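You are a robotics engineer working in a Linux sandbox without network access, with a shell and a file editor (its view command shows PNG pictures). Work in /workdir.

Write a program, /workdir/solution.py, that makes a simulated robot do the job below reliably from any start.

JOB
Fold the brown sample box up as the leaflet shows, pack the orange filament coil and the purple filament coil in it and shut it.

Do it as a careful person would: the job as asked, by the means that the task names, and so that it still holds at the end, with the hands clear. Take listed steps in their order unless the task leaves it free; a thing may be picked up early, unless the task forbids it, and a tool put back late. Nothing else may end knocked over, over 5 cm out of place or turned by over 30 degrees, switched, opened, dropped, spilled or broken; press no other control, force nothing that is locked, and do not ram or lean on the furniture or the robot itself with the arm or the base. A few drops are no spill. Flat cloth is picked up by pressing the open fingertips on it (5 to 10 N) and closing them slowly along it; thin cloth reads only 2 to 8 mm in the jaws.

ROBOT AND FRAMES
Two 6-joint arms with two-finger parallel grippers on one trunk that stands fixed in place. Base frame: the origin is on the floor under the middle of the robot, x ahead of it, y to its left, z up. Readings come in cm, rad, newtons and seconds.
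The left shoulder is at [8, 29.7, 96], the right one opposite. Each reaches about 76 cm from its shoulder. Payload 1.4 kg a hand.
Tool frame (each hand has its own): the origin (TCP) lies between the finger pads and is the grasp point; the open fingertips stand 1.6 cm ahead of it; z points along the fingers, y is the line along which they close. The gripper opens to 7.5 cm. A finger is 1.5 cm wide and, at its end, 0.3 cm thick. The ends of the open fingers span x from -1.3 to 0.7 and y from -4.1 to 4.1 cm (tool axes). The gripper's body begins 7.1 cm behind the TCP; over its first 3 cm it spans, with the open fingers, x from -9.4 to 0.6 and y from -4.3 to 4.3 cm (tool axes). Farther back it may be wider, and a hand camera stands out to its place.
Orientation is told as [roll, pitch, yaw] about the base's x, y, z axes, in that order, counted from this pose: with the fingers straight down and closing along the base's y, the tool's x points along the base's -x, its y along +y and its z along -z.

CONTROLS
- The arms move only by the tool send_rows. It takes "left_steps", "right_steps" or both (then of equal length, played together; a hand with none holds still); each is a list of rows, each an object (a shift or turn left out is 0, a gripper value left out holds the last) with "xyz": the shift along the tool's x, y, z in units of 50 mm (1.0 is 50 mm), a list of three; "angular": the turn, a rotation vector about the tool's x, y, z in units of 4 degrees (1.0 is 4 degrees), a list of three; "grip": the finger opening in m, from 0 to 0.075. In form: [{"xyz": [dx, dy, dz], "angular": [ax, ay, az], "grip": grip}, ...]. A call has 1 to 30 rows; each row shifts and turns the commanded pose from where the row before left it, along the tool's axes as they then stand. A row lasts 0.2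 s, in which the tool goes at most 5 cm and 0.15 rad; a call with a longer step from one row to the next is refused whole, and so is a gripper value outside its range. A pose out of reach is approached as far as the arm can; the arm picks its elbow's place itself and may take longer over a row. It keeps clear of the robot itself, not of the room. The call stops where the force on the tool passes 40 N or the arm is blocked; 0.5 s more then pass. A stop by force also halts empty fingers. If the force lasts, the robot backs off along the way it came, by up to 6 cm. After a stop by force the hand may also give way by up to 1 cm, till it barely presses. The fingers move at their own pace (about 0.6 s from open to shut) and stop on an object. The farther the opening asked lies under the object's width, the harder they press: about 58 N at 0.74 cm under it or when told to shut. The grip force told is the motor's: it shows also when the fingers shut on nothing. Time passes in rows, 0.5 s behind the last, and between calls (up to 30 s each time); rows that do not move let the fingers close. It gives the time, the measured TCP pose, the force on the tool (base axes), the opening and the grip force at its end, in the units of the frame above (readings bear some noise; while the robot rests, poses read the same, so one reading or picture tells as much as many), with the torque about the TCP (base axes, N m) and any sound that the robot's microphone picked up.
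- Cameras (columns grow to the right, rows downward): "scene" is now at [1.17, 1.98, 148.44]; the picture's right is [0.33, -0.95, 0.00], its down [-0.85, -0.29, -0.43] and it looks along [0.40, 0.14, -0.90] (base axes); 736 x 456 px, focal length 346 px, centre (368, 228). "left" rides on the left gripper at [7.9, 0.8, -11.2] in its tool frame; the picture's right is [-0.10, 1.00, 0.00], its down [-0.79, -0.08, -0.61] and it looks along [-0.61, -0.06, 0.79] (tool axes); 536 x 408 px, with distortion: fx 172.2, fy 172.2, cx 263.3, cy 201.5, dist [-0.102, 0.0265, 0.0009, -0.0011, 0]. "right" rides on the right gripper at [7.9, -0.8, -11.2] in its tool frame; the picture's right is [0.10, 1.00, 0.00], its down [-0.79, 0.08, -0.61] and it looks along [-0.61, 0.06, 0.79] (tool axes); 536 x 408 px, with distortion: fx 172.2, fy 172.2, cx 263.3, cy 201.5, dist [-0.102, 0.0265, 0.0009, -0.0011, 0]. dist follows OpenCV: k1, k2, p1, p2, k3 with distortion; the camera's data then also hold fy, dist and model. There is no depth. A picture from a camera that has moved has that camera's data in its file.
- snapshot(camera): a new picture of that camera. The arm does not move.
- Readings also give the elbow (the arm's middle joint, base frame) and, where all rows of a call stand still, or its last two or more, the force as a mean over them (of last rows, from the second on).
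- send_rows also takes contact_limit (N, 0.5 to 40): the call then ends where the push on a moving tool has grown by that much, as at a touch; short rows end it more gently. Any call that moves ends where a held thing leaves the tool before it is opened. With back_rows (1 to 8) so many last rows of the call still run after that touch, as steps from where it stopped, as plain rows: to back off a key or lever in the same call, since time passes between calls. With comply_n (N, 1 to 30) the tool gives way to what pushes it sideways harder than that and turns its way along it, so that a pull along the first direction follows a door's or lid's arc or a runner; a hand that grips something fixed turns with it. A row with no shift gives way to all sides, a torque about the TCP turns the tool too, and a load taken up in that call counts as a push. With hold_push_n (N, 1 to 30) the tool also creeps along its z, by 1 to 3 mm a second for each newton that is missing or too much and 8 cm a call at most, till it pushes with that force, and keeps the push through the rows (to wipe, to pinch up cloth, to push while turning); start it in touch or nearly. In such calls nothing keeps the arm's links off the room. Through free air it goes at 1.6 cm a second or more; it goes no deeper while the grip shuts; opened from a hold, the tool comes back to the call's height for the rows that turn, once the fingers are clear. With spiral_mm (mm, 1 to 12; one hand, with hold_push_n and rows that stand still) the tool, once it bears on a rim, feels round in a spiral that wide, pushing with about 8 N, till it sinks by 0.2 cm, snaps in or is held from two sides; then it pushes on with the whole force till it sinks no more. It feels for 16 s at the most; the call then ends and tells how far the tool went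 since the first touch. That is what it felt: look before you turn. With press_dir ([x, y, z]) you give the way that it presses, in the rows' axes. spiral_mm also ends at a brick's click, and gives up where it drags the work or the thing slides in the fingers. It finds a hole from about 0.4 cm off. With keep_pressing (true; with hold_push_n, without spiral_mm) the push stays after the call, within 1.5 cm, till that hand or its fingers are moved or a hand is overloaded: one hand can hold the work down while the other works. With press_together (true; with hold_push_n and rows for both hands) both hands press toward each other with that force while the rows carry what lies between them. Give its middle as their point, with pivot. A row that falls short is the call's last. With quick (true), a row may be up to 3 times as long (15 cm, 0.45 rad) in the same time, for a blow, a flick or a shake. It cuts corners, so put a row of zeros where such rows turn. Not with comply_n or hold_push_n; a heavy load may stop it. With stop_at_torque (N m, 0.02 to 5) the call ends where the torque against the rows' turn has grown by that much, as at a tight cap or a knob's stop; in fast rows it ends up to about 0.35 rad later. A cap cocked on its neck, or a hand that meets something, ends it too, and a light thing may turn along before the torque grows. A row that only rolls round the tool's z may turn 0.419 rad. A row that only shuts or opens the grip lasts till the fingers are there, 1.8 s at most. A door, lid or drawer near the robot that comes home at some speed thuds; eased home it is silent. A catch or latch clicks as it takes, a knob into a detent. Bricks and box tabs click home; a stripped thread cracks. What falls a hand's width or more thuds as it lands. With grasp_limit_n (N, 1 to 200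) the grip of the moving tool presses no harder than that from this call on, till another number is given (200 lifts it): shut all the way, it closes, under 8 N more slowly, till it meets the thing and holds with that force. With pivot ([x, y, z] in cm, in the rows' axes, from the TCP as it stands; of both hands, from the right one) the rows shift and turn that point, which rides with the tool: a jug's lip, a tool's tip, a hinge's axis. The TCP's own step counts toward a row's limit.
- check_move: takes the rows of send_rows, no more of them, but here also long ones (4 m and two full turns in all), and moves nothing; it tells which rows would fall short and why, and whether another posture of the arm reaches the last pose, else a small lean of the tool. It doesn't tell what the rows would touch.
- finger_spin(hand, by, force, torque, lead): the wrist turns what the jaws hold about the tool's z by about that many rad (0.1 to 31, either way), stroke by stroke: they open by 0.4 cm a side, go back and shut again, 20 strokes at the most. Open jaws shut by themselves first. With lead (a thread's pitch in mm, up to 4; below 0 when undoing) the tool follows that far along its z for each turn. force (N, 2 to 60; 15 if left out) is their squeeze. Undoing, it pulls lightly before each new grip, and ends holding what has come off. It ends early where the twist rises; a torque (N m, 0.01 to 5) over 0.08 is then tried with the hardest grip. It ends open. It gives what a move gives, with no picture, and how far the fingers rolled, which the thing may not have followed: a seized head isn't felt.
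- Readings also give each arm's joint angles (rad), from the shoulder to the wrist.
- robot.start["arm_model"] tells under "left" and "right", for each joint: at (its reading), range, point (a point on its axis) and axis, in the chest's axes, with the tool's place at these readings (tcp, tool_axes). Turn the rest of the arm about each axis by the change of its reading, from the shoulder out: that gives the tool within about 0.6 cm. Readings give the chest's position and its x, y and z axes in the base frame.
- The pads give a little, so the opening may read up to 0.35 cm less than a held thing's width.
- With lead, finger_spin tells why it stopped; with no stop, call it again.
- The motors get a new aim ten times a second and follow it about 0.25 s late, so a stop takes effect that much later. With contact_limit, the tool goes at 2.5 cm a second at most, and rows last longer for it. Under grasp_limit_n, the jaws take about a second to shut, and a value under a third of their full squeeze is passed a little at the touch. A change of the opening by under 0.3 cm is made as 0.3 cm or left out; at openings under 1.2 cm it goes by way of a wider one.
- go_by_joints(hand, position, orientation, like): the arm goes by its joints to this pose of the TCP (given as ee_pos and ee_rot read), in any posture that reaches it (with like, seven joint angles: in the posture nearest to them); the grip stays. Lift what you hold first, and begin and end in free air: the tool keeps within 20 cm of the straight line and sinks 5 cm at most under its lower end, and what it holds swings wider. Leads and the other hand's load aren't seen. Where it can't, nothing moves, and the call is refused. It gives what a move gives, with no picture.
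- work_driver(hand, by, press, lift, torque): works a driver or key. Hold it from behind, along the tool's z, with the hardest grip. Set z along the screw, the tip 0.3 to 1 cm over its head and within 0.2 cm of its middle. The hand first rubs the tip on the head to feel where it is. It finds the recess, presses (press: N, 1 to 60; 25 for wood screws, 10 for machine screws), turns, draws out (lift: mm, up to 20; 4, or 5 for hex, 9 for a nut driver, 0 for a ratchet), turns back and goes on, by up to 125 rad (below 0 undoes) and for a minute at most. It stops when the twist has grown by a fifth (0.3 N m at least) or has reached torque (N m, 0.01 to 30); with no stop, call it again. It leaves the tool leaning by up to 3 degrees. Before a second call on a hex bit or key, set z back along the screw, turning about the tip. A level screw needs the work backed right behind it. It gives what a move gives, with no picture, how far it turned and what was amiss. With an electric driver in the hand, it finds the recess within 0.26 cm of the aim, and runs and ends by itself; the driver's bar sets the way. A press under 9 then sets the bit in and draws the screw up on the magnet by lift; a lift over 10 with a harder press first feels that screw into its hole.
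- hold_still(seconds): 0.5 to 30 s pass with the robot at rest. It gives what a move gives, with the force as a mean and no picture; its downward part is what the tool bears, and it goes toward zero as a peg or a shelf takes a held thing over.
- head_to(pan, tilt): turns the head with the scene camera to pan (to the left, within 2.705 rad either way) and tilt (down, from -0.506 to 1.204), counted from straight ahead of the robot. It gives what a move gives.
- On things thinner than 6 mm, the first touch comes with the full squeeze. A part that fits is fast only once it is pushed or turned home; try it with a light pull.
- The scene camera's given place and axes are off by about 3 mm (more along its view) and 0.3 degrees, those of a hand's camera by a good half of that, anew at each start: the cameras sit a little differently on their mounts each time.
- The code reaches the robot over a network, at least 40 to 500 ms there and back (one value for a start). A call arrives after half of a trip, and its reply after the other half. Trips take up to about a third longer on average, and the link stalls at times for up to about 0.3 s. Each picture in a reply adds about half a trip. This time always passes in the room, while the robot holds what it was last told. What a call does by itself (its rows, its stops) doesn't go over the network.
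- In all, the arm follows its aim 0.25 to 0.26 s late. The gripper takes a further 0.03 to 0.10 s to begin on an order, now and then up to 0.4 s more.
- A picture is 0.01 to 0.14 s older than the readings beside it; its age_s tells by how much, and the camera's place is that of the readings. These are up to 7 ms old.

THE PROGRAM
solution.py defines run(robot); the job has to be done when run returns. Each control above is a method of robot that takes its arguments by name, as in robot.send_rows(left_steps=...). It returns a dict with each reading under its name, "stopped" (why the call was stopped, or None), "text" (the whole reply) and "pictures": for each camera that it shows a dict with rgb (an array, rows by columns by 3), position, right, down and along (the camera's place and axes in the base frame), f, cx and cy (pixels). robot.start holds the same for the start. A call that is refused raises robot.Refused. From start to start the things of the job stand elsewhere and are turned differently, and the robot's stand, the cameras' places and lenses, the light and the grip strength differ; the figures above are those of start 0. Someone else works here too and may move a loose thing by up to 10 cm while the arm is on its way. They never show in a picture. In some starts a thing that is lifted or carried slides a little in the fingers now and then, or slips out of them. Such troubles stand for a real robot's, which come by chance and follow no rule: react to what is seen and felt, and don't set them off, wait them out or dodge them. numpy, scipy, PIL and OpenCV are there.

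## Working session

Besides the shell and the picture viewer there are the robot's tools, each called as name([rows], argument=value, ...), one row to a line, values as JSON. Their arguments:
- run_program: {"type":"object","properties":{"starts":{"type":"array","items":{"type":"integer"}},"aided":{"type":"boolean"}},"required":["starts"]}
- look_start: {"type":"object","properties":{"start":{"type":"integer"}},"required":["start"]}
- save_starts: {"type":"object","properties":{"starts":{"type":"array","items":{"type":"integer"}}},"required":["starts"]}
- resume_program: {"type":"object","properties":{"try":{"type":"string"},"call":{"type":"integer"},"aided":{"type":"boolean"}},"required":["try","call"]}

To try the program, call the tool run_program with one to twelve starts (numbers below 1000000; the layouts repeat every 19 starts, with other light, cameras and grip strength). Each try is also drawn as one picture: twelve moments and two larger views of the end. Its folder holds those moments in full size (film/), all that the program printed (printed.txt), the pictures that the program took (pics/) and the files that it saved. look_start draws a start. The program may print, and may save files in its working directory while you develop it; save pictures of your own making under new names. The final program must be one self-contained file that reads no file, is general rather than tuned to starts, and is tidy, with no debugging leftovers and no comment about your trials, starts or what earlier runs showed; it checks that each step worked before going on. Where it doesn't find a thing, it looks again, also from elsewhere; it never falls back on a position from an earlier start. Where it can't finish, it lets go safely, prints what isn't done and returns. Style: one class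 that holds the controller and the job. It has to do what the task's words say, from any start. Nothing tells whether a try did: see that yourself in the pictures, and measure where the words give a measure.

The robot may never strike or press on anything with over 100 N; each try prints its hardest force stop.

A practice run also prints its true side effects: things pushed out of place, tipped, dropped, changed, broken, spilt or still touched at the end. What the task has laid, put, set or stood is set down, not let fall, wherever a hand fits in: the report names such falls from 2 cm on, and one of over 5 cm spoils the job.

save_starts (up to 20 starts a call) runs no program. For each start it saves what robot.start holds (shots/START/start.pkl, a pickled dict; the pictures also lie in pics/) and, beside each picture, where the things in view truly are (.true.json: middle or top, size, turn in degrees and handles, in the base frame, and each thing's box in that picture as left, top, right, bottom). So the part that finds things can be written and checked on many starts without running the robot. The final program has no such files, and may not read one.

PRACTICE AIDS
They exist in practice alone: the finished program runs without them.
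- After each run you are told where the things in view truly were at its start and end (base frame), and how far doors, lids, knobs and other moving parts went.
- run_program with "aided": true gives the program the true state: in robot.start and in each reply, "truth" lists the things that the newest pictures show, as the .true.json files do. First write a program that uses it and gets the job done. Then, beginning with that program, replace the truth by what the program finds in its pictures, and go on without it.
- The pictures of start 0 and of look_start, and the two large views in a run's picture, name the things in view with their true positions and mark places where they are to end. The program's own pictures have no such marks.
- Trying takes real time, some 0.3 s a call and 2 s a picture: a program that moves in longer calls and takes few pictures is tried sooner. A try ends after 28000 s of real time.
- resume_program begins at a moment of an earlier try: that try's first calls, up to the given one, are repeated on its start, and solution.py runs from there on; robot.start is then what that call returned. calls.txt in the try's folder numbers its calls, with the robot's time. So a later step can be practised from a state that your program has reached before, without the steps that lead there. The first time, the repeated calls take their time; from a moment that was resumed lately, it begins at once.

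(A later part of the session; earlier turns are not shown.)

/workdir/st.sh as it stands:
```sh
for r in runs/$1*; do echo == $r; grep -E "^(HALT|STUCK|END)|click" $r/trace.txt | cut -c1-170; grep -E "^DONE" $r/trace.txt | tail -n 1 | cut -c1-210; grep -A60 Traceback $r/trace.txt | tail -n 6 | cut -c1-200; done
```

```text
truly, parts that move: brown sample box lid flap turns from 90 (shut) to 0 (open) degrees: -0 at the start, -0 to 128.8 on the way, 86.3 at the end; brown sample box lid turns from 90 (shut) to 0 (open) degrees: 0 at the start, -1.4 to 93.7 on the way, 93.7 at the end; brown sample box left lid wing turns from 90 (shut) to 0 (open) degrees: -0 at the start, -0 to 161 on the way, 90.6 at the end; brown sample box right lid wing turns from 90 (shut) to 0 (open) degrees: -0 at the start, -0 to 163.4 on the way, 91.7 at the end; brown sample box back wall turns from 90 (shut) to 0 (open) degrees: -0.1 at the start, -1.3 to 90.7 on the way, 88.5 at the end; brown sample box left back ear turns from 90 (shut) to 0 (open) degrees: -0 at the start, -14.3 to 172 on the way, 95.2 at the end; brown sample box right back ear turns from 90 (shut) to 0 (open) degrees: -0 at the start, -10.2 to 172 on the way, 95.2 at the end; brown sample box left side turns from 90 (shut) to 0 (open) degrees: -0 at the start, -0 to 141.7 on the way, 89.8 at the end

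start 1060: the program ran to its end; ended at 1009 s after 423 calls; force stops 4, the hardest at 40 N; side effects: none; picture: runs/077_start1060/film.png
truly, at the start (base frame, cm): brown sample box middle [54.2, 14.0, 74.1], turned 19.0 degrees; orange filament coil middle [42.6, -17.0, 74.8], turned 22.0 degrees; brown sample box inside top [54.1, 14.1, 74.3], turned 19.0 degrees; purple filament coil middle [60.1, -14.9, 74.8], turned 67.0 degrees; brown sample box left back ear middle [40.8, 20.8, 74.1], turned to 0.0 degrees (shut 90.0, open 0.0); brown sample box left side middle [44.2, 10.6, 74.1], turned to -0.0 degrees (shut 90.0, open 0.0); brown sample box left lid wing middle [38.2, 31.8, 74.1], turned to 0.0 degrees (shut 90.0, open 0.0); brown sample box back wall middle [50.7, 24.5, 74.1], turned to -0.0 degrees (shut 90.0, open 0.0); brown sample box lid middle [47.3, 34.5, 74.1], turned to 0.0 degrees (shut 90.0, open 0.0); brown sample box left front ear middle [47.6, 0.4, 74.1], turned to -0.0 degrees (shut 90.0, open 0.0); brown sample box lid flap middle [44.1, 44.0, 74.1], turned to 0.0 degrees (shut 90.0, open 0.0); brown sample box right back ear middle [60.8, 27.5, 74.1], turned to 0.0 degrees (shut 90.0, open 0.0); brown sample box front wall middle [57.7, 3.4, 74.1], turned to -0.0 degrees (shut 90.0, open 0.0); brown sample box right lid wing middle [56.1, 37.8, 74.1], turned to 0.0 degrees (shut 90.0, open 0.0); brown sample box right side middle [64.2, 17.3, 74.1], turned to -0.0 degrees (shut 90.0, open 0.0); brown sample box wall top middle [58.7, 0.4, 74.1], turned to -0.0 degrees (shut 90.0, open 0.0)
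truly, at the end (base frame, cm): brown sample box middle [42.9, 6.2, 74.1], turned 1.0 degrees; orange filament coil middle [42.4, 6.4, 75.1], turned 0.0 degrees; brown sample box inside top [42.9, 6.4, 74.3], turned 1.0 degrees; purple filament coil middle [42.2, 6.6, 76.8], turned 54.0 degrees; third computer middle [31.5, 81.0, 82.6], turned 150.0 degrees; brown sample box left back ear middle [38.1, 13.8, 77.1], turned to 92.4 degrees (shut 90.0, open 0.0); brown sample box back wall middle [42.8, 14.5, 77.1], turned to 88.2 degrees (shut 90.0, open 0.0); brown sample box right back ear middle [47.5, 14.0, 77.1], turned to 91.9 degrees (shut 90.0, open 0.0); brown sample box left lid wing middle [35.9, 6.5, 77.4], turned to 95.5 degrees (shut 90.0, open 0.0); brown sample box wall top middle [43.1, -1.6, 80.0], turned to 86.0 degrees (shut 90.0, open 0.0); brown sample box left side middle [35.3, 6.1, 77.1], turned to 89.7 degrees (shut 90.0, open 0.0)
truly, parts that move: brown sample box left back ear turns from 90 (shut) to 0 (open) degrees: 0 at the start, -12.6 to 172 on the way, 92.4 at the end; brown sample box left side turns from 90 (shut) to 0 (open) degrees: -0 at the start, -0 to 140.9 on the way, 89.7 at the end; brown sample box left lid wing turns from 90 (shut) to 0 (open) degrees: 0 at the start, 0 to 163.7 on the way, 95.5 at the end; brown sample box back wall turns from 90 (shut) to 0 (open) degrees: -0 at the start, -1.4 to 90.7 on the way, 88.2 at the end; brown sample box lid turns from 90 (shut) to 0 (open) degrees: 0 at the start, -1.3 to 93.8 on the way, 93.8 at the end; brown sample box left front ear turns from 90 (shut) to 0 (open) degrees: -0 at the start, -12.7 to 150.7 on the way, 89.6 at the end; brown sample box lid flap turns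 from 90 (shut) to 0 (open) degrees: 0 at the start, 0 to 127.2 on the way, 86.1 at the end; brown sample box right back ear turns from 90 (shut) to 0 (open) degrees: 0 at the start, -12.7 to 172 on the way, 91.9 at the end

start 1061: the program ran to its end; ended at 816 s after 391 calls; force stops 0; side effects: none; picture: runs/077_start1061/film.png
truly, at the start (base frame, cm): brown sample box middle [38.9, 18.0, 74.1], turned 15.0 degrees; orange filament coil middle [33.9, -20.4, 74.8], turned -92.0 degrees; brown sample box inside top [38.9, 18.2, 74.3], turned 15.0 degrees; purple filament coil middle [50.0, -16.6, 74.8], turned 62.0 degrees; brown sample box left side middle [28.7, 15.3, 74.1], turned to -0.0 degrees (shut 90.0, open 0.0); brown sample box back wall middle [36.1, 28.7, 74.1], turned to -0.0 degrees (shut 90.0, open 0.0); brown sample box left back ear middle [26.0, 25.7, 74.1], turned to 0.0 degrees (shut 90.0, open 0.0); brown sample box front wall middle [41.7, 7.3, 74.1], turned to -0.0 degrees (shut 90.0, open 0.0); brown sample box left front ear middle [31.5, 4.9, 74.1], turned to -0.0 degrees (shut 90.0, open 0.0); brown sample box right side middle [49.1, 20.7, 74.1], turned to -0.0 degrees (shut 90.0, open 0.0); brown sample box wall top middle [42.6, 4.2, 74.1], turned to -0.0 degrees (shut 90.0, open 0.0); brown sample box right back ear middle [46.4, 31.1, 74.1], turned to 0.0 degrees (shut 90.0, open 0.0); brown sample box right front ear middle [51.9, 10.3, 74.1], turned to -0.0 degrees (shut 90.0, open 0.0); brown sample box inner wall middle [43.4, 1.1, 74.1], turned to -0.0 degrees (shut 90.0, open 0.0); brown sample box lid middle [33.4, 38.9, 74.1], turned to -0.0 degrees (shut 90.0, open 0.0); brown sample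 box left lid wing middle [24.2, 36.9, 74.1], turned to 0.0 degrees (shut 90.0, open 0.0)
truly, at the end (base frame, cm): brown sample box middle [38.8, 5.4, 74.1], turned 1.0 degrees; orange filament coil middle [38.8, 5.4, 75.1], turned -111.0 degrees; brown sample box inside top [38.7, 5.6, 74.3], turned 1.0 degrees; purple filament coil middle [38.7, 5.7, 76.8], turned 43.0 degrees; brown sample box left back ear middle [33.9, 12.7, 77.0], turned to 98.0 degrees (shut 90.0, open 0.0); brown sample box back wall middle [38.6, 13.6, 77.1], turned to 88.7 degrees (shut 90.0, open 0.0); brown sample box right back ear middle [43.3, 13.1, 77.1], turned to 95.1 degrees (shut 90.0, open 0.0); brown sample box wall top middle [38.9, -2.4, 80.0], turned to 88.0 degrees (shut 90.0, open 0.0); brown sample box front wall middle [38.9, -2.8, 77.1], turned to 89.5 degrees (shut 90.0, open 0.0); brown sample box inner wall middle [38.9, -2.1, 77.1], turned to 91.3 degrees (shut 90.0, open 0.0); brown sample box lid flap middle [38.9, -1.6, 77.0], turned to 86.7 degrees (shut 90.0, open 0.0); brown sample box left lid wing middle [31.9, 5.6, 77.5], turned to 98.6 degrees (shut 90.0, open 0.0); brown sample box lid middle [38.7, 6.0, 79.7], turned to 93.3 degrees (shut 90.0, open 0.0); brown sample box left side middle [31.1, 5.3, 77.1], turned to 90.3 degrees (shut 90.0, open 0.0)
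truly, parts that move: brown sample box left side turns from 90 (shut) to 0 (open) degrees: -0 at the start, -0 to 141.7 on the way, 90.3 at the end; brown sample box back wall turns from 90 (shut) to 0 (open) degrees: -0 at the start, -1.2 to 90.7 on the way, 88.7 at the end; brown sample box left back ear turns from 90 (shut) to 0 (open) degrees: 0 at the start, -14.2 to 172 on the way, 98 at the end; brown sample box front wall turns from 90 (shut) to 0 (open) degrees: -0 at the start, -0.9 to 90.6 on the way, 89.5 at the end; brown sample box left front ear turns from 90 (shut) to 0 (open) degrees: -0 at the start, -14.2 to 150.6 on the way, 89.6 at the end; brown sample box right side turns from 90 (shut) to 0 (open) degrees: -0 at the start, -0 to 137.5 on the way, 89.8 at the end; brown sample box wall top turns from 90 (shut) to 0 (open) degrees: -0 at the start, -0.8 to 92 on the way, 88 at the end; brown sample box right back ear turns from 90 (shut) to 0 (open) degrees: 0 at the start, -5.4 to 172.1 on the way, 95.1 at the end

start 1062: the program ran to its end; ended at 858 s after 393 calls; force stops 3, the hardest at 40 N; side effects: none; picture: runs/077_start1062/film.png
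truly, at the start (base frame, cm): brown sample box middle [46.0, 9.5, 74.1], turned 3.0 degrees; orange filament coil middle [40.9, -21.3, 74.8], turned -96.0 degrees; brown sample box inside top [46.0, 9.7, 74.3], turned 3.0 degrees; purple filament coil middle [67.4, -19.3, 74.8], turned 56.0 degrees; brown sample box lid flap middle [44.2, 41.2, 74.1], turned to 0.0 degrees (shut 90.0, open 0.0); third computer middle [26.5, 76.0, 82.6], turned 150.0 degrees; brown sample box left lid wing middle [35.3, 30.9, 74.1], turned to 0.0 degrees (shut 90.0, open 0.0); brown sample box left front ear middle [36.1, -1.8, 74.1], turned to -0.0 degrees (shut 90.0, open 0.0); brown sample box lid middle [44.8, 31.1, 74.1], turned to 0.0 degrees (shut 90.0, open 0.0); brown sample box inner wall middle [47.1, -7.9, 74.1], turned to -0.0 degrees (shut 90.0, open 0.0); brown sample box wall top middle [46.9, -4.8, 74.1], turned to -0.0 degrees (shut 90.0, open 0.0); brown sample box front wall middle [46.7, -1.5, 74.1], turned to -0.0 degrees (shut 90.0, open 0.0); brown sample box right lid wing middle [54.2, 32.0, 74.1], turned to 0.0 degrees (shut 90.0, open 0.0); brown sample box left side middle [35.5, 8.9, 74.1], turned to -0.0 degrees (shut 90.0, open 0.0); brown sample box left back ear middle [34.9, 19.7, 74.1], turned to 0.0 degrees (shut 90.0, open 0.0); brown sample box back wall middle [45.4, 20.6, 74.1], turned to -0.0 degrees (shut 90.0, open 0.0)
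truly, at the end (base frame, cm): brown sample box middle [38.1, 6.2, 74.1], turned -1.0 degrees; orange filament coil middle [37.9, 6.5, 75.1], turned -111.0 degrees; brown sample box inside top [38.1, 6.4, 74.3], turned -1.0 degrees; purple filament coil middle [38.1, 6.9, 76.8], turned 51.0 degrees; third computer middle [26.5, 76.0, 82.6], turned 150.0 degrees; brown sample box left back ear middle [33.4, 13.8, 77.1], turned to 95.2 degrees (shut 90.0, open 0.0); brown sample box back wall middle [38.2, 14.5, 77.1], turned to 88.5 degrees (shut 90.0, open 0.0); brown sample box right back ear middle [42.9, 13.7, 77.0], turned to 95.2 degrees (shut 90.0, open 0.0); brown sample box wall top middle [38.0, -1.6, 80.0], turned to 87.0 degrees (shut 90.0, open 0.0); brown sample box left lid wing middle [30.9, 6.7, 77.4], turned to 91.1 degrees (shut 90.0, open 0.0); brown sample box lid middle [38.1, 6.9, 79.6], turned to 93.7 degrees (shut 90.0, open 0.0); brown sample box front wall middle [38.0, -2.0, 77.1], turned to 89.5 degrees (shut 90.0, open 0.0); brown sample box left side middle [30.4, 6.3, 77.1], turned to 89.9 degrees (shut 90.0, open 0.0); brown sample box inner wall middle [38.0, -1.3, 77.1], turned to 92.3 degrees (shut 90.0, open 0.0); brown sample box lid flap middle [38.0, -0.8, 76.9], turned to 86.2 degrees (shut 90.0, open 0.0)
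truly, parts that move: brown sample box lid flap turns from 90 (shut) to 0 (open) degrees: 0 at the start, 0 to 126.6 on the way, 86.2 at the end; brown sample box left lid wing turns from 90 (shut) to 0 (open) degrees: 0 at the start, 0 to 162.5 on the way, 91.1 at the end; brown sample box left front ear turns from 90 (shut) to 0 (open) degrees: -0 at the start, -16.2 to 150.3 on the way, 89.6 at the end; brown sample box lid turns from 90 (shut) to 0 (open) degrees: 0 at the start, -7.7 to 93.7 on the way, 93.7 at the end; brown sample box inner wall turns from 90 (shut) to 0 (open) degrees: -0 at the start, -0 to 123.7 on the way, 92.3 at the end; brown sample box wall top turns from 90 (shut) to 0 (open) degrees: -0 at the start, -0.7 to 91.2 on the way, 87 at the end; brown sample box front wall turns from 90 (shut) to 0 (open) degrees: -0 at the start, -2.4 to 91.5 on the way, 89.5 at the end; brown sample box right lid wing turns from 90 (shut) to 0 (open) degrees: 0 at the start, 0 to 162.3 on the way, 90.7 at the end
```

```bash
cd /workdir; sh st.sh 077_start1050; sh st.sh 077_start1053; grep -n -E "^(DONE|HALT|STUCK)" runs/077_start1050/trace.txt | cut -c1-200 | tail -12
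```

```text
== runs/077_start1050
   TEXT heard: click, click
HALT 362 close_lid : the lid has not stayed shut
HALT 379 close_lid : the lid has not stayed shut
HALT 387 close_lid bring_box shift_box pinch check_grasp : the jaws do not hold what they should
HALT 396 close_lid bring_box shift_box swing : a pose is out of reach
STUCK 402 t=870 shut | front=90 top=86 inner=94 back=4 lid=14 flap=71? Sn=90 Wn=84 EnF=90? EnB=102 Sf=89 Wf=93 EfF=90? EfB=102 | box(36.2,-28.8,20.2)
END 403 871.9
DONE 348 t=762 pack | front=90 top=86 inner=93 back=31 flap=67 Sn=90 Wn=86 EnF=90? EnB=101 Sf=89 Wf=93 EfF=90? EfB=100 | box(38.5,6.6,0.7)
== runs/077_start1053
   TEXT heard: click, click
HALT 373 close_lid : the lid has not stayed shut
HALT 390 close_lid : the lid has not stayed shut
HALT 398 close_lid bring_box shift_box pinch check_grasp : the jaws do not hold what they should
HALT 405 close_lid bring_box shift_box swing : a pose is out of reach
STUCK 410 t=963 shut | front=90 top=88 inner=92 back=10 lid=12 flap=72? Sn=90 Wn=90 EnF=90? EnB=102 Sf=90 Wf=84 EfF=90? EfB=102 | box(37.2,-28.6,24.5)
END 411 965.6
DONE 359 t=848 pack | front=90 top=88 inner=91 back=32 flap=68 Sn=90 Wn=90 EnF=90? EnB=101 Sf=90 Wf=86 EfF=90? EfB=101 | box(38.5,6.3,0.5)
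275:DONE 264 t=592 fold_up | front=90? top=87 inner=93 flap=70 Sn=90 EnF=90 EnB=101 Sf=90 Wf=94 EfF=90? EfB=101 | box(43.6,9.7,0.7)
276:DONE 264 t=592 fold_up | front=90? top=87 inner=93 flap=70 Sn=90 EnF=90 EnB=101 Sf=90 Wf=94 EfF=90? EfB=101 | box(43.6,9.7,0.7)
303:DONE 293 t=658 fold_up | front=90 top=86 inner=93 flap=70 Sn=90 Wn=86 EnF=90 EnB=101 Sf=89? Wf=93 EfF=90? EfB=100 | box(41.2,9.6,1.0)
304:DONE 293 t=658 fold_up | front=90 top=86 inner=93 flap=70 Sn=90 Wn=86 EnF=90 EnB=101 Sf=89? Wf=93 EfF=90? EfB=100 | box(41.2,9.6,1.0)
330:DONE 319 t=713 fold_up | front=90 top=86 inner=93 back=31 flap=67 Sn=90 Wn=86 EnF=90 EnB=101? Sf=89 Wf=93 EfF=90 EfB=100? | box(38.6,6.7,0.7)
348:DONE 334 t=739 pack | front=90 top=86 inner=93 back=31 flap=67 Sn=90 Wn=86 EnF=90? EnB=101 Sf=89 Wf=93 EfF=90? EfB=100 | box(38.5,6.6,0.7)
363:DONE 348 t=762 pack | front=90 top=86 inner=93 back=31 flap=67 Sn=90 Wn=86 EnF=90? EnB=101 Sf=89 Wf=93 EfF=90? EfB=100 | box(38.5,6.6,0.7)
378:HALT 362 close_lid : the lid has not stayed shut
396:HALT 379 close_lid : the lid has not stayed shut
405:HALT 387 close_lid bring_box shift_box pinch check_grasp : the jaws do not hold what they should
415:HALT 396 close_lid bring_box shift_box swing : a pose is out of reach
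420:STUCK 402 t=870 shut | front=90 top=86 inner=94 back=4 lid=14 flap=71? Sn=90 Wn=84 EnF=90? EnB=102 Sf=89 Wf=93 EfF=90? EfB=102 | box(36.2,-28.8,20.2)
```

View /workdir/runs/077_start1050/film.png

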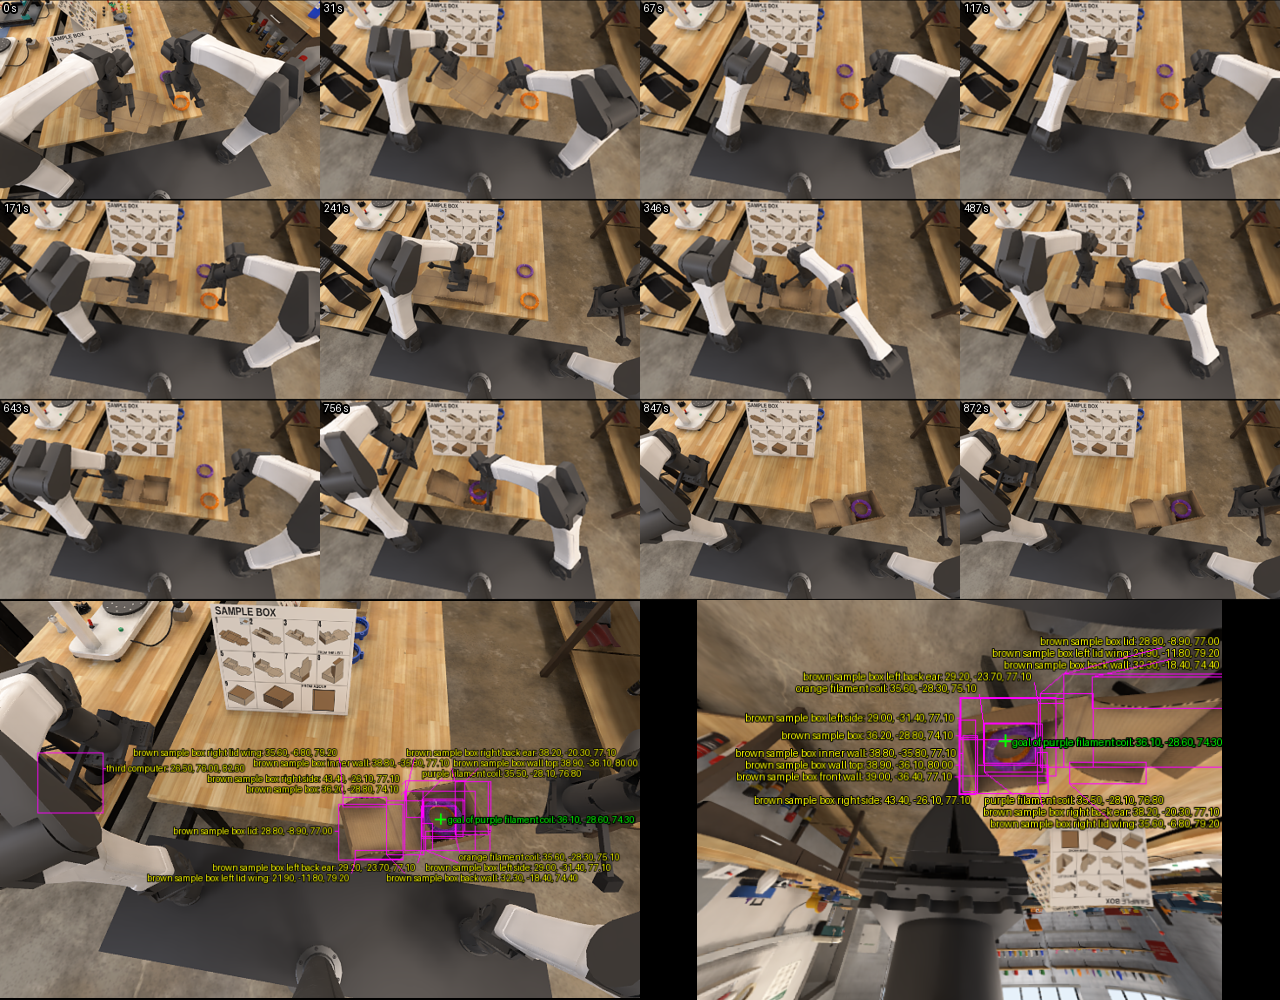

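```bash
cd /workdir; sed -n 363,420p runs/077_start1050/trace.txt | sed -e 's/front=90 top=8. inner=9. //g; s/EnF=90?* //g; s/EfF=90?* //g' | cut -c1-290
```

```text
DONE 348 t=762 pack | back=31 flap=67 Sn=90 Wn=86 EnB=101 Sf=89 Wf=93 EfB=100 | box(38.5,6.6,0.7)
#349 t=766 L(0,30.2,20.2) d(0.6,0.1,-0.1) F(0,0,2) g0.0 R(0.1,-15.2,9.8) d(0,-0.4,-0.6) F(4,1,-2) g0.0 back=31 flap=67 Sn=90 Wn=86 EnB=101 Sf=89 Wf=93 EfB=100 | box(38.5,6.6,0.7)
#350 see right share 0.74 (1) est back=31 flap=71 Sn=90 Wn=85 EnB=101 Sf=90 Wf=93 EfB=101 (38.4,6.7,0.8) TRUE back=31 flap=67 Sn=90 Wn=86 EnB=101 Sf=89 Wf=93 EfB=100 | box(38.5,6.6,0.7)
#351 t=770 L(0,19.4,5.2) d(-0.1,0.9,0) F(0,6,4) g0.0 R(0,-8.6,4.6) d(0.5,0,0.1) F(-3,-5,4) g0.0 back=32 flap=84 Sn=90 Wn=85 EnB=101 Sf=89 Wf=93 EfB=100 | box(38.6,6.3,0.5)
#352 t=771 L(0,18.5,5.9) d(0.3,0.7,0.8) F(2,10,3) g0.0 R(0,-8.6,4.6) d(0.5,-0.1,0.1) F(-4,-6,3) g0.0 back=37 flap=79 Sn=90 Wn=85 EnB=101 Sf=89 Wf=93 EfB=100 | box(38.6,6.3,0.4)
#353 t=774 L(0,12.5,10.1) d(-0.1,-0.5,0.4) F(4,4,-3) g0.0 R(0,-8.6,4.6) d(0.6,0.1,0.1) F(-3,-3,3) g0.0 back=71 flap=71 Sn=90 Wn=85 EnB=101 Sf=89 Wf=93 EfB=100 | box(38.7,6.6,0.9)
#354 t=776 L(0,9.6,10.5) d(-0.2,-0.5,0.2) F(4,4,-2) g0.0 R(0,-8.6,4.6) d(0.5,0.1,0.1) F(-4,-3,2) g0.0 back=85 lid=4 flap=71 Sn=90 Wn=85 EnB=101 Sf=89 Wf=93 EfB=100 | box(38.7,6.6,0.9)
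#355 t=777 L(0,7.2,10.4) d(-0.1,-0.2,0.1) F(5,4,-2) g0.0 R(0,-8.6,4.6) d(0.6,0.1,0.1) F(-5,-3,2) g0.0 back=91 lid=16 flap=71 Sn=90 Wn=85 EnB=101 Sf=89 Wf=93 EfB=100 | box(38.7,6.6,0.7)
#356 t=778 L(0,6.0,10.3) d(-0.2,-0.1,-0.1) F(2,3,-1) g0.0 R(0,-8.6,4.6) d(0.6,0.1,0.1) F(-5,-3,2) g0.0 back=91 lid=29 flap=71 Sn=90 Wn=85 EnB=101 Sf=89 Wf=93 EfB=100 | box(38.7,6.6,0.7)
#357 t=780 L(0,4.6,10.0) d(-0.1,0.6,-0.3) F(-1,7,-1) g0.0 R(0,-8.6,4.6) d(0.6,0.1,0.1) F(-3,-4,4) g0.0 back=91 lid=38 flap=71 Sn=90 Wn=85 EnB=101 Sf=89 Wf=93 EfB=101 | box(38.7,6.5,0.5)
#358 t=781 L(0,3.3,9.5) d(-0.1,1.6,0.1) F(-3,11,4) g0.0 back=91 lid=38 flap=71 Sn=90 Wn=85 EnB=106 Sf=89 Wf=93 EfB=106 | box(38.9,6.3,0.5)
#359 t=783 R(0,-14.0,13.0) d(0.3,-0.1,0.1) F(-1,1,-3) g0.0 back=91 lid=35 flap=71 Sn=90 Wn=85 EnB=107 Sf=89 Wf=93 EfB=107 | box(38.5,4.6,1.6)
#360 see right share 0.69 (1) est back=87 lid=40 flap=71 Sn=90 Wn=85 EnB=101 Sf=90 Wf=93 EfB=101 (38.5,4.5,1.3) TRUE back=91 lid=35 flap=71 Sn=90 Wn=85 EnB=107 Sf=89 Wf=93 EfB=107 | box(38.5,4.6,1.6)
#361 t=784 R(0,-14.0,14.0) d(0.2,-0.2,-0.6) F(0,0,-3) g0.0 back=91 lid=35 flap=71 Sn=90 Wn=85 EnB=107 Sf=89 Wf=93 EfB=107 | box(38.6,4.6,1.8)
#362 t=788 L(0,17.1,28.3) d(-0.1,-0.5,0.1) F(-2,0,-2) g0.0 back=43 lid=16 flap=71 Sn=90 Wn=85 EnB=102 Sf=89 Wf=93 EfB=102 | box(38.6,4.5,1.4)
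HALT 362 close_lid : the lid has not stayed shut
#363 t=790 R(0,-14.0,15.9) d(-0.1,-0.2,-0.3) F(-1,2,-2) g0.0 back=43 lid=16 flap=71 Sn=90 Wn=85 EnB=102 Sf=89 Wf=93 EfB=102 | box(38.6,4.5,1.4)
#364 t=793 L(-10.5,41.7,20.0) d(0.2,0.1,0.2) F(4,3,2) g0.0 R(-12.3,-44.1,20.0) d(-0.1,0.4,-0.1) F(3,0,2) g0.0 back=43 lid=16 flap=71 Sn=90? Wn=85 EnB=102 Sf=89? Wf=93 EfB=102 | box(38.6,4.5,1.4)
#365 see scene share 0.82 (5) est back=41 lid=19 flap=70 Sn=90 Wn=85 EnB=101 Sf=90 Wf=93 EfB=101 (38.6,4.7,1.4) TRUE back=43 lid=16 flap=71 Sn=90? Wn=85 EnB=102 Sf=89? Wf=93 EfB=102 | box(38.6,4.5,1.4)
#366 t=798 L(0,19.5,27.5) d(-0.2,-0.1,-0.2) F(-6,0,-4) g0.0 R(0,-15.1,9.9) d(0.1,-0.1,-0.3) F(-4,-1,2) g0.0 back=43 lid=16 flap=71 Sn=90 Wn=85 EnB=102 Sf=89 Wf=93 EfB=102 | box(38.6,4.5,1.4)
#367 see right share 0.72 (1) est back=42 lid=17 flap=71 Sn=90 Wn=85 EnB=101 Sf=90 Wf=93 EfB=101 (38.6,4.7,1.6) TRUE back=43 lid=16 flap=71 Sn=90 Wn=85 EnB=102 Sf=89 Wf=93 EfB=102 | box(38.6,4.5,1.4)
#368 t=802 L(0,16.9,8.7) d(-0.2,0,-0.5) F(1,2,2) g0.0 R(0,-8.6,4.6) d(0,-0.1,0) F(-5,-2,2) g0.0 back=43 lid=16 flap=71 Sn=90 Wn=85 EnB=102 Sf=89 Wf=93 EfB=102 | box(38.6,4.5,1.4)
#369 t=803 L(0,15.9,9.0) d(0.1,-0.1,-0.4) F(4,3,-3) g0.0 R(0,-8.6,4.6) d(0.3,-0.1,0.1) F(-5,-3,2) g0.0 back=43 lid=16 flap=71 Sn=90 Wn=85 EnB=102 Sf=89 Wf=93 EfB=102 | box(38.6,4.5,1.4)
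#370 t=806 L(0,11.7,10.3) d(-0.1,-0.4,0) F(5,4,-3) g0.0 R(0,-8.6,4.6) d(0.3,0,0.2) F(-4,-2,2) g0.0 back=66 lid=17 flap=71 Sn=90 Wn=85 EnB=102 Sf=89 Wf=93 EfB=102 | box(38.6,4.6,1.8)
#371 t=807 L(0,9.0,10.5) d(-0.2,-0.6,0.1) F(5,3,-2) g0.0 R(0,-8.6,4.6) d(0.3,0.1,0.2) F(-4,-3,1) g0.0 back=80 lid=21 flap=71 Sn=90 Wn=85 EnB=102 Sf=89 Wf=93 EfB=102 | box(38.6,4.6,1.8)
#372 t=809 L(0,7.2,10.4) d(-0.1,-0.4,0.1) F(5,2,-3) g0.0 R(0,-8.6,4.6) d(0.3,0.1,0.2) F(-4,-2,3) g0.0 back=88 lid=22 flap=71 Sn=90 Wn=85 EnB=102 Sf=89 Wf=93 EfB=102 | box(38.6,4.6,1.6)
#373 t=810 L(0,6.0,10.3) d(-0.4,-0.2,-0.2) F(0,3,-4) g0.0 R(0,-8.6,4.6) d(0.3,0.1,0.2) F(-5,-2,2) g0.0 back=91 lid=30 flap=71 Sn=90 Wn=85 EnB=102 Sf=89 Wf=93 EfB=102 | box(38.6,4.6,1.8)
#374 t=811 L(0,4.6,10.0) d(-0.4,0.6,-0.3) F(-2,6,-1) g0.0 R(0,-8.6,4.6) d(0.3,0.1,0.2) F(-3,-3,2) g0.0 back=91 lid=38 flap=71 Sn=90 Wn=84 EnB=102 Sf=89 Wf=93 EfB=102 | box(38.6,4.5,2.2)
#375 t=812 L(0,3.3,9.5) d(-0.1,1.4,0.2) F(-3,12,6) g0.0 back=91 lid=38 flap=71 Sn=90 Wn=84 EnB=106 Sf=89 Wf=93 EfB=106 | box(38.9,4.2,1.8)
#376 t=814 R(0,-14.0,13.0) d(0.2,-0.1,0.2) F(0,1,-3) g0.0 back=91 lid=36 flap=71 Sn=90 Wn=84 EnB=108 Sf=89 Wf=93 EfB=108 | box(38.5,2.6,2.9)
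#377 see right share 0.60 (1) est back=87 lid=43 flap=69 Sn=90 Wn=85 EnB=101 Sf=90 Wf=93 EfB=101 (37.1,2.0,0) TRUE back=91 lid=36 flap=71 Sn=90 Wn=84 EnB=108 Sf=89 Wf=93 EfB=108 | box(38.5,2.6,2.9)
#378 t=816 R(0,-14.0,14.0) d(-0.4,-0.2,-0.3) F(4,1,-1) g0.0 back=91 lid=36 flap=71 Sn=90 Wn=84 EnB=107 Sf=89 Wf=93 EfB=107 | box(38.5,2.6,2.9)
#379 t=820 L(0,17.1,28.3) d(0.1,-0.5,0.2) F(-5,0,-2) g0.0 back=44 lid=17 flap=71 Sn=90 Wn=84 EnB=102 Sf=89 Wf=93 EfB=102 | box(38.5,2.6,2.5)
HALT 379 close_lid : the lid has not stayed shut
#380 t=821 R(0,-14.0,15.9) d(0.1,0,-0.1) F(1,1,-2) g0.0 back=44 lid=17 flap=71 Sn=90 Wn=84 EnB=102 Sf=89 Wf=93 EfB=102 | box(38.5,2.6,2.5)
#381 t=824 L(-10.0,44.0,20.0) d(0.3,0.1,0.2) F(4,3,1) g0.0 R(-10.0,-41.9,20.0) d(0,0.2,0.2) F(2,0,2) g0.0 back=44 lid=17 flap=71 Sn=90? Wn=84 EnB=102 Sf=89? Wf=93 EfB=102 | box(38.5,2.6,2.5)
#382 see scene share 0.82 (5) est back=43 lid=19 flap=70 Sn=90 Wn=85 EnB=101 Sf=90 Wf=93 EfB=101 (38.5,2.7,2.7) TRUE back=44 lid=17 flap=71 Sn=90? Wn=84 EnB=102 Sf=89? Wf=93 EfB=102 | box(38.5,2.6,2.5)
#383 t=829 R(-7.6,-27.3,14.0) d(0.4,0.1,-0.3) F(-5,1,-1) g0.0 back=44? lid=17 flap=71 Sn=90 Wn=84 EnB=102 Sf=89 Wf=93 EfB=102 | box(38.5,2.6,2.7)
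#384 t=834 L(-7.6,1.3,9.0) d(0.2,-0.1,-0.1) F(-4,5,1) g4.0 back=19 lid=16 flap=100 Sn=90 Wn=84 EnB=102 Sf=89 Wf=93 EfB=102 | box(35.9,-25.6,18.3)
#385 see left share 0.36 (3) est back=43 lid=19 flap=70 Sn=90 Wn=85 EnB=101 Sf=90 Wf=93 EfB=101 (38.5,2.7,2.7) TRUE back=20 lid=16 flap=100 Sn=90 Wn=84 EnB=102 Sf=89 Wf=93 EfB=102 | box(35.9,-25.6,18.3)
#386 t=836 L(-7.7,1.5,4.2) d(0,0,0.2) F(1,0,2) g4.0 back=5 lid=16 flap=109 Sn=90 Wn=84 EnB=102 Sf=89 Wf=93 EfB=102 | box(36.0,-27.8,16.7)
#387 t=838 L(-7.7,1.5,4.2) d(0.1,0,-0.1) F(1,0,2) g0.0 back=3 lid=14 flap=98 Sn=90 Wn=84 EnB=102 Sf=89 Wf=93 EfB=102 | box(36.2,-28.7,20.2)
HALT 387 close_lid bring_box shift_box pinch check_grasp : the jaws do not hold what they should
#388 t=841 L(-7.7,1.5,15.4) d(0,0.3,-0.6) F(1,1,-3) g0.0 back=4 lid=14 flap=71 Sn=90 Wn=84 EnB=102 Sf=89 Wf=93 EfB=102 | box(36.2,-28.8,20.2)
#389 t=842 R(-7.6,-27.3,15.4) d(-0.1,0,-0.1) F(0,-1,-2) g0.0 back=4 lid=14 flap=71 Sn=90 Wn=84 EnB=102 Sf=89 Wf=93 EfB=102 | box(36.2,-28.8,20.2)
#390 t=847 L(-9.6,43.8,20.0) d(0.4,0.3,0.1) F(2,2,2) g0.0 R(-13.7,-42.0,20.0) d(0.5,-0.4,0.2) F(4,0,2) g0.0 back=4 lid=14 flap=71? Sn=90 Wn=84 EnB=102 Sf=89 Wf=93 EfB=102 | box(36.2,-28.8,20.2)
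#391 see scene share 0.51 (5) est back=43 lid=19 flap=70 Sn=90 Wn=85 EnB=101 Sf=90 Wf=93 EfB=101 (38.5,2.7,2.7) TRUE back=4 lid=14 flap=71? Sn=90 Wn=84 EnB=102 Sf=89 Wf=93 EfB=102 | box(36.2,-28.8,20.2)
#393 see scene share 0.52 (5) est back=44 lid=18 flap=69 Sn=90 Wn=85 EnB=101 Sf=90 Wf=93 EfB=101 (36.0,-28.9,21.0) TRUE back=4 lid=14 flap=71? Sn=90 Wn=84 EnB=102 Sf=89 Wf=93 EfB=102 | box(36.2,-28.8,20.2)
#394 t=853 R(-2.1,5.1,14.0) d(0.2,-0.1,-0.3) F(-5,1,0) g0.0 back=4 lid=14 flap=71 Sn=90 Wn=84 EnB=102 Sf=89 Wf=93 EfB=102 | box(36.2,-28.8,20.2)
   TEXT left hand OOR: row 21 (row 21: the arm would meet the other arm; short by 0.7 cm and 0.0 rad)
   TEXT left hand OOR: row 1 (row 1: the arm would meet the other arm; short by 4.7 cm and 0.052 rad)
#396 t=859 L(11.3,9.2,13.5) d(0,0,0) F(-2,11,-1) g4.0 back=4 lid=14 flap=71 Sn=90 Wn=84 EnB=102 Sf=89 Wf=93 EfB=102 | box(36.2,-28.8,20.2)
HALT 396 close_lid bring_box shift_box swing : a pose is out of reach
#397 t=861 L(11.3,9.2,15.6) d(4.9,2.2,1.9) F(-2,6,-1) g7.5 back=4 lid=14 flap=71 Sn=90 Wn=84 EnB=102 Sf=89 Wf=93 EfB=102 | box(36.2,-28.8,20.2)
#399 t=863 R(-2.1,5.1,15.4) d(-0.2,-0.5,-0.4) F(-1,0,-3) g0.0 back=4 lid=14 flap=71 Sn=90 Wn=84 EnB=102 Sf=89 Wf=93 EfB=102 | box(36.2,-28.8,20.2)
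#400 t=869 L(18.6,73.3,20.0) d(0.7,0.2,0.1) F(4,0,2) g7.5 R(-12.5,-7.0,20.0) d(0.3,-0.3,0) F(4,-2,2) g0.0 back=4 lid=14 flap=71? Sn=90 Wn=84 EnB=102 Sf=89 Wf=93 EfB=102 | box(36.2,-28.8,20.2)
#402 see scene share 0.53 (5) est back=44 lid=17 flap=70 Sn=90 Wn=85 EnB=101 Sf=90 Wf=93 EfB=101 (36.1,-28.7,19.6) TRUE back=4 lid=14 flap=71? Sn=90 Wn=84 EnB=102 Sf=89 Wf=93 EfB=102 | box(36.2,-28.8,20.2)
STUCK 402 t=870 shut | back=4 lid=14 flap=71? Sn=90 Wn=84 EnB=102 Sf=89 Wf=93 EfB=102 | box(36.2,-28.8,20.2)
```

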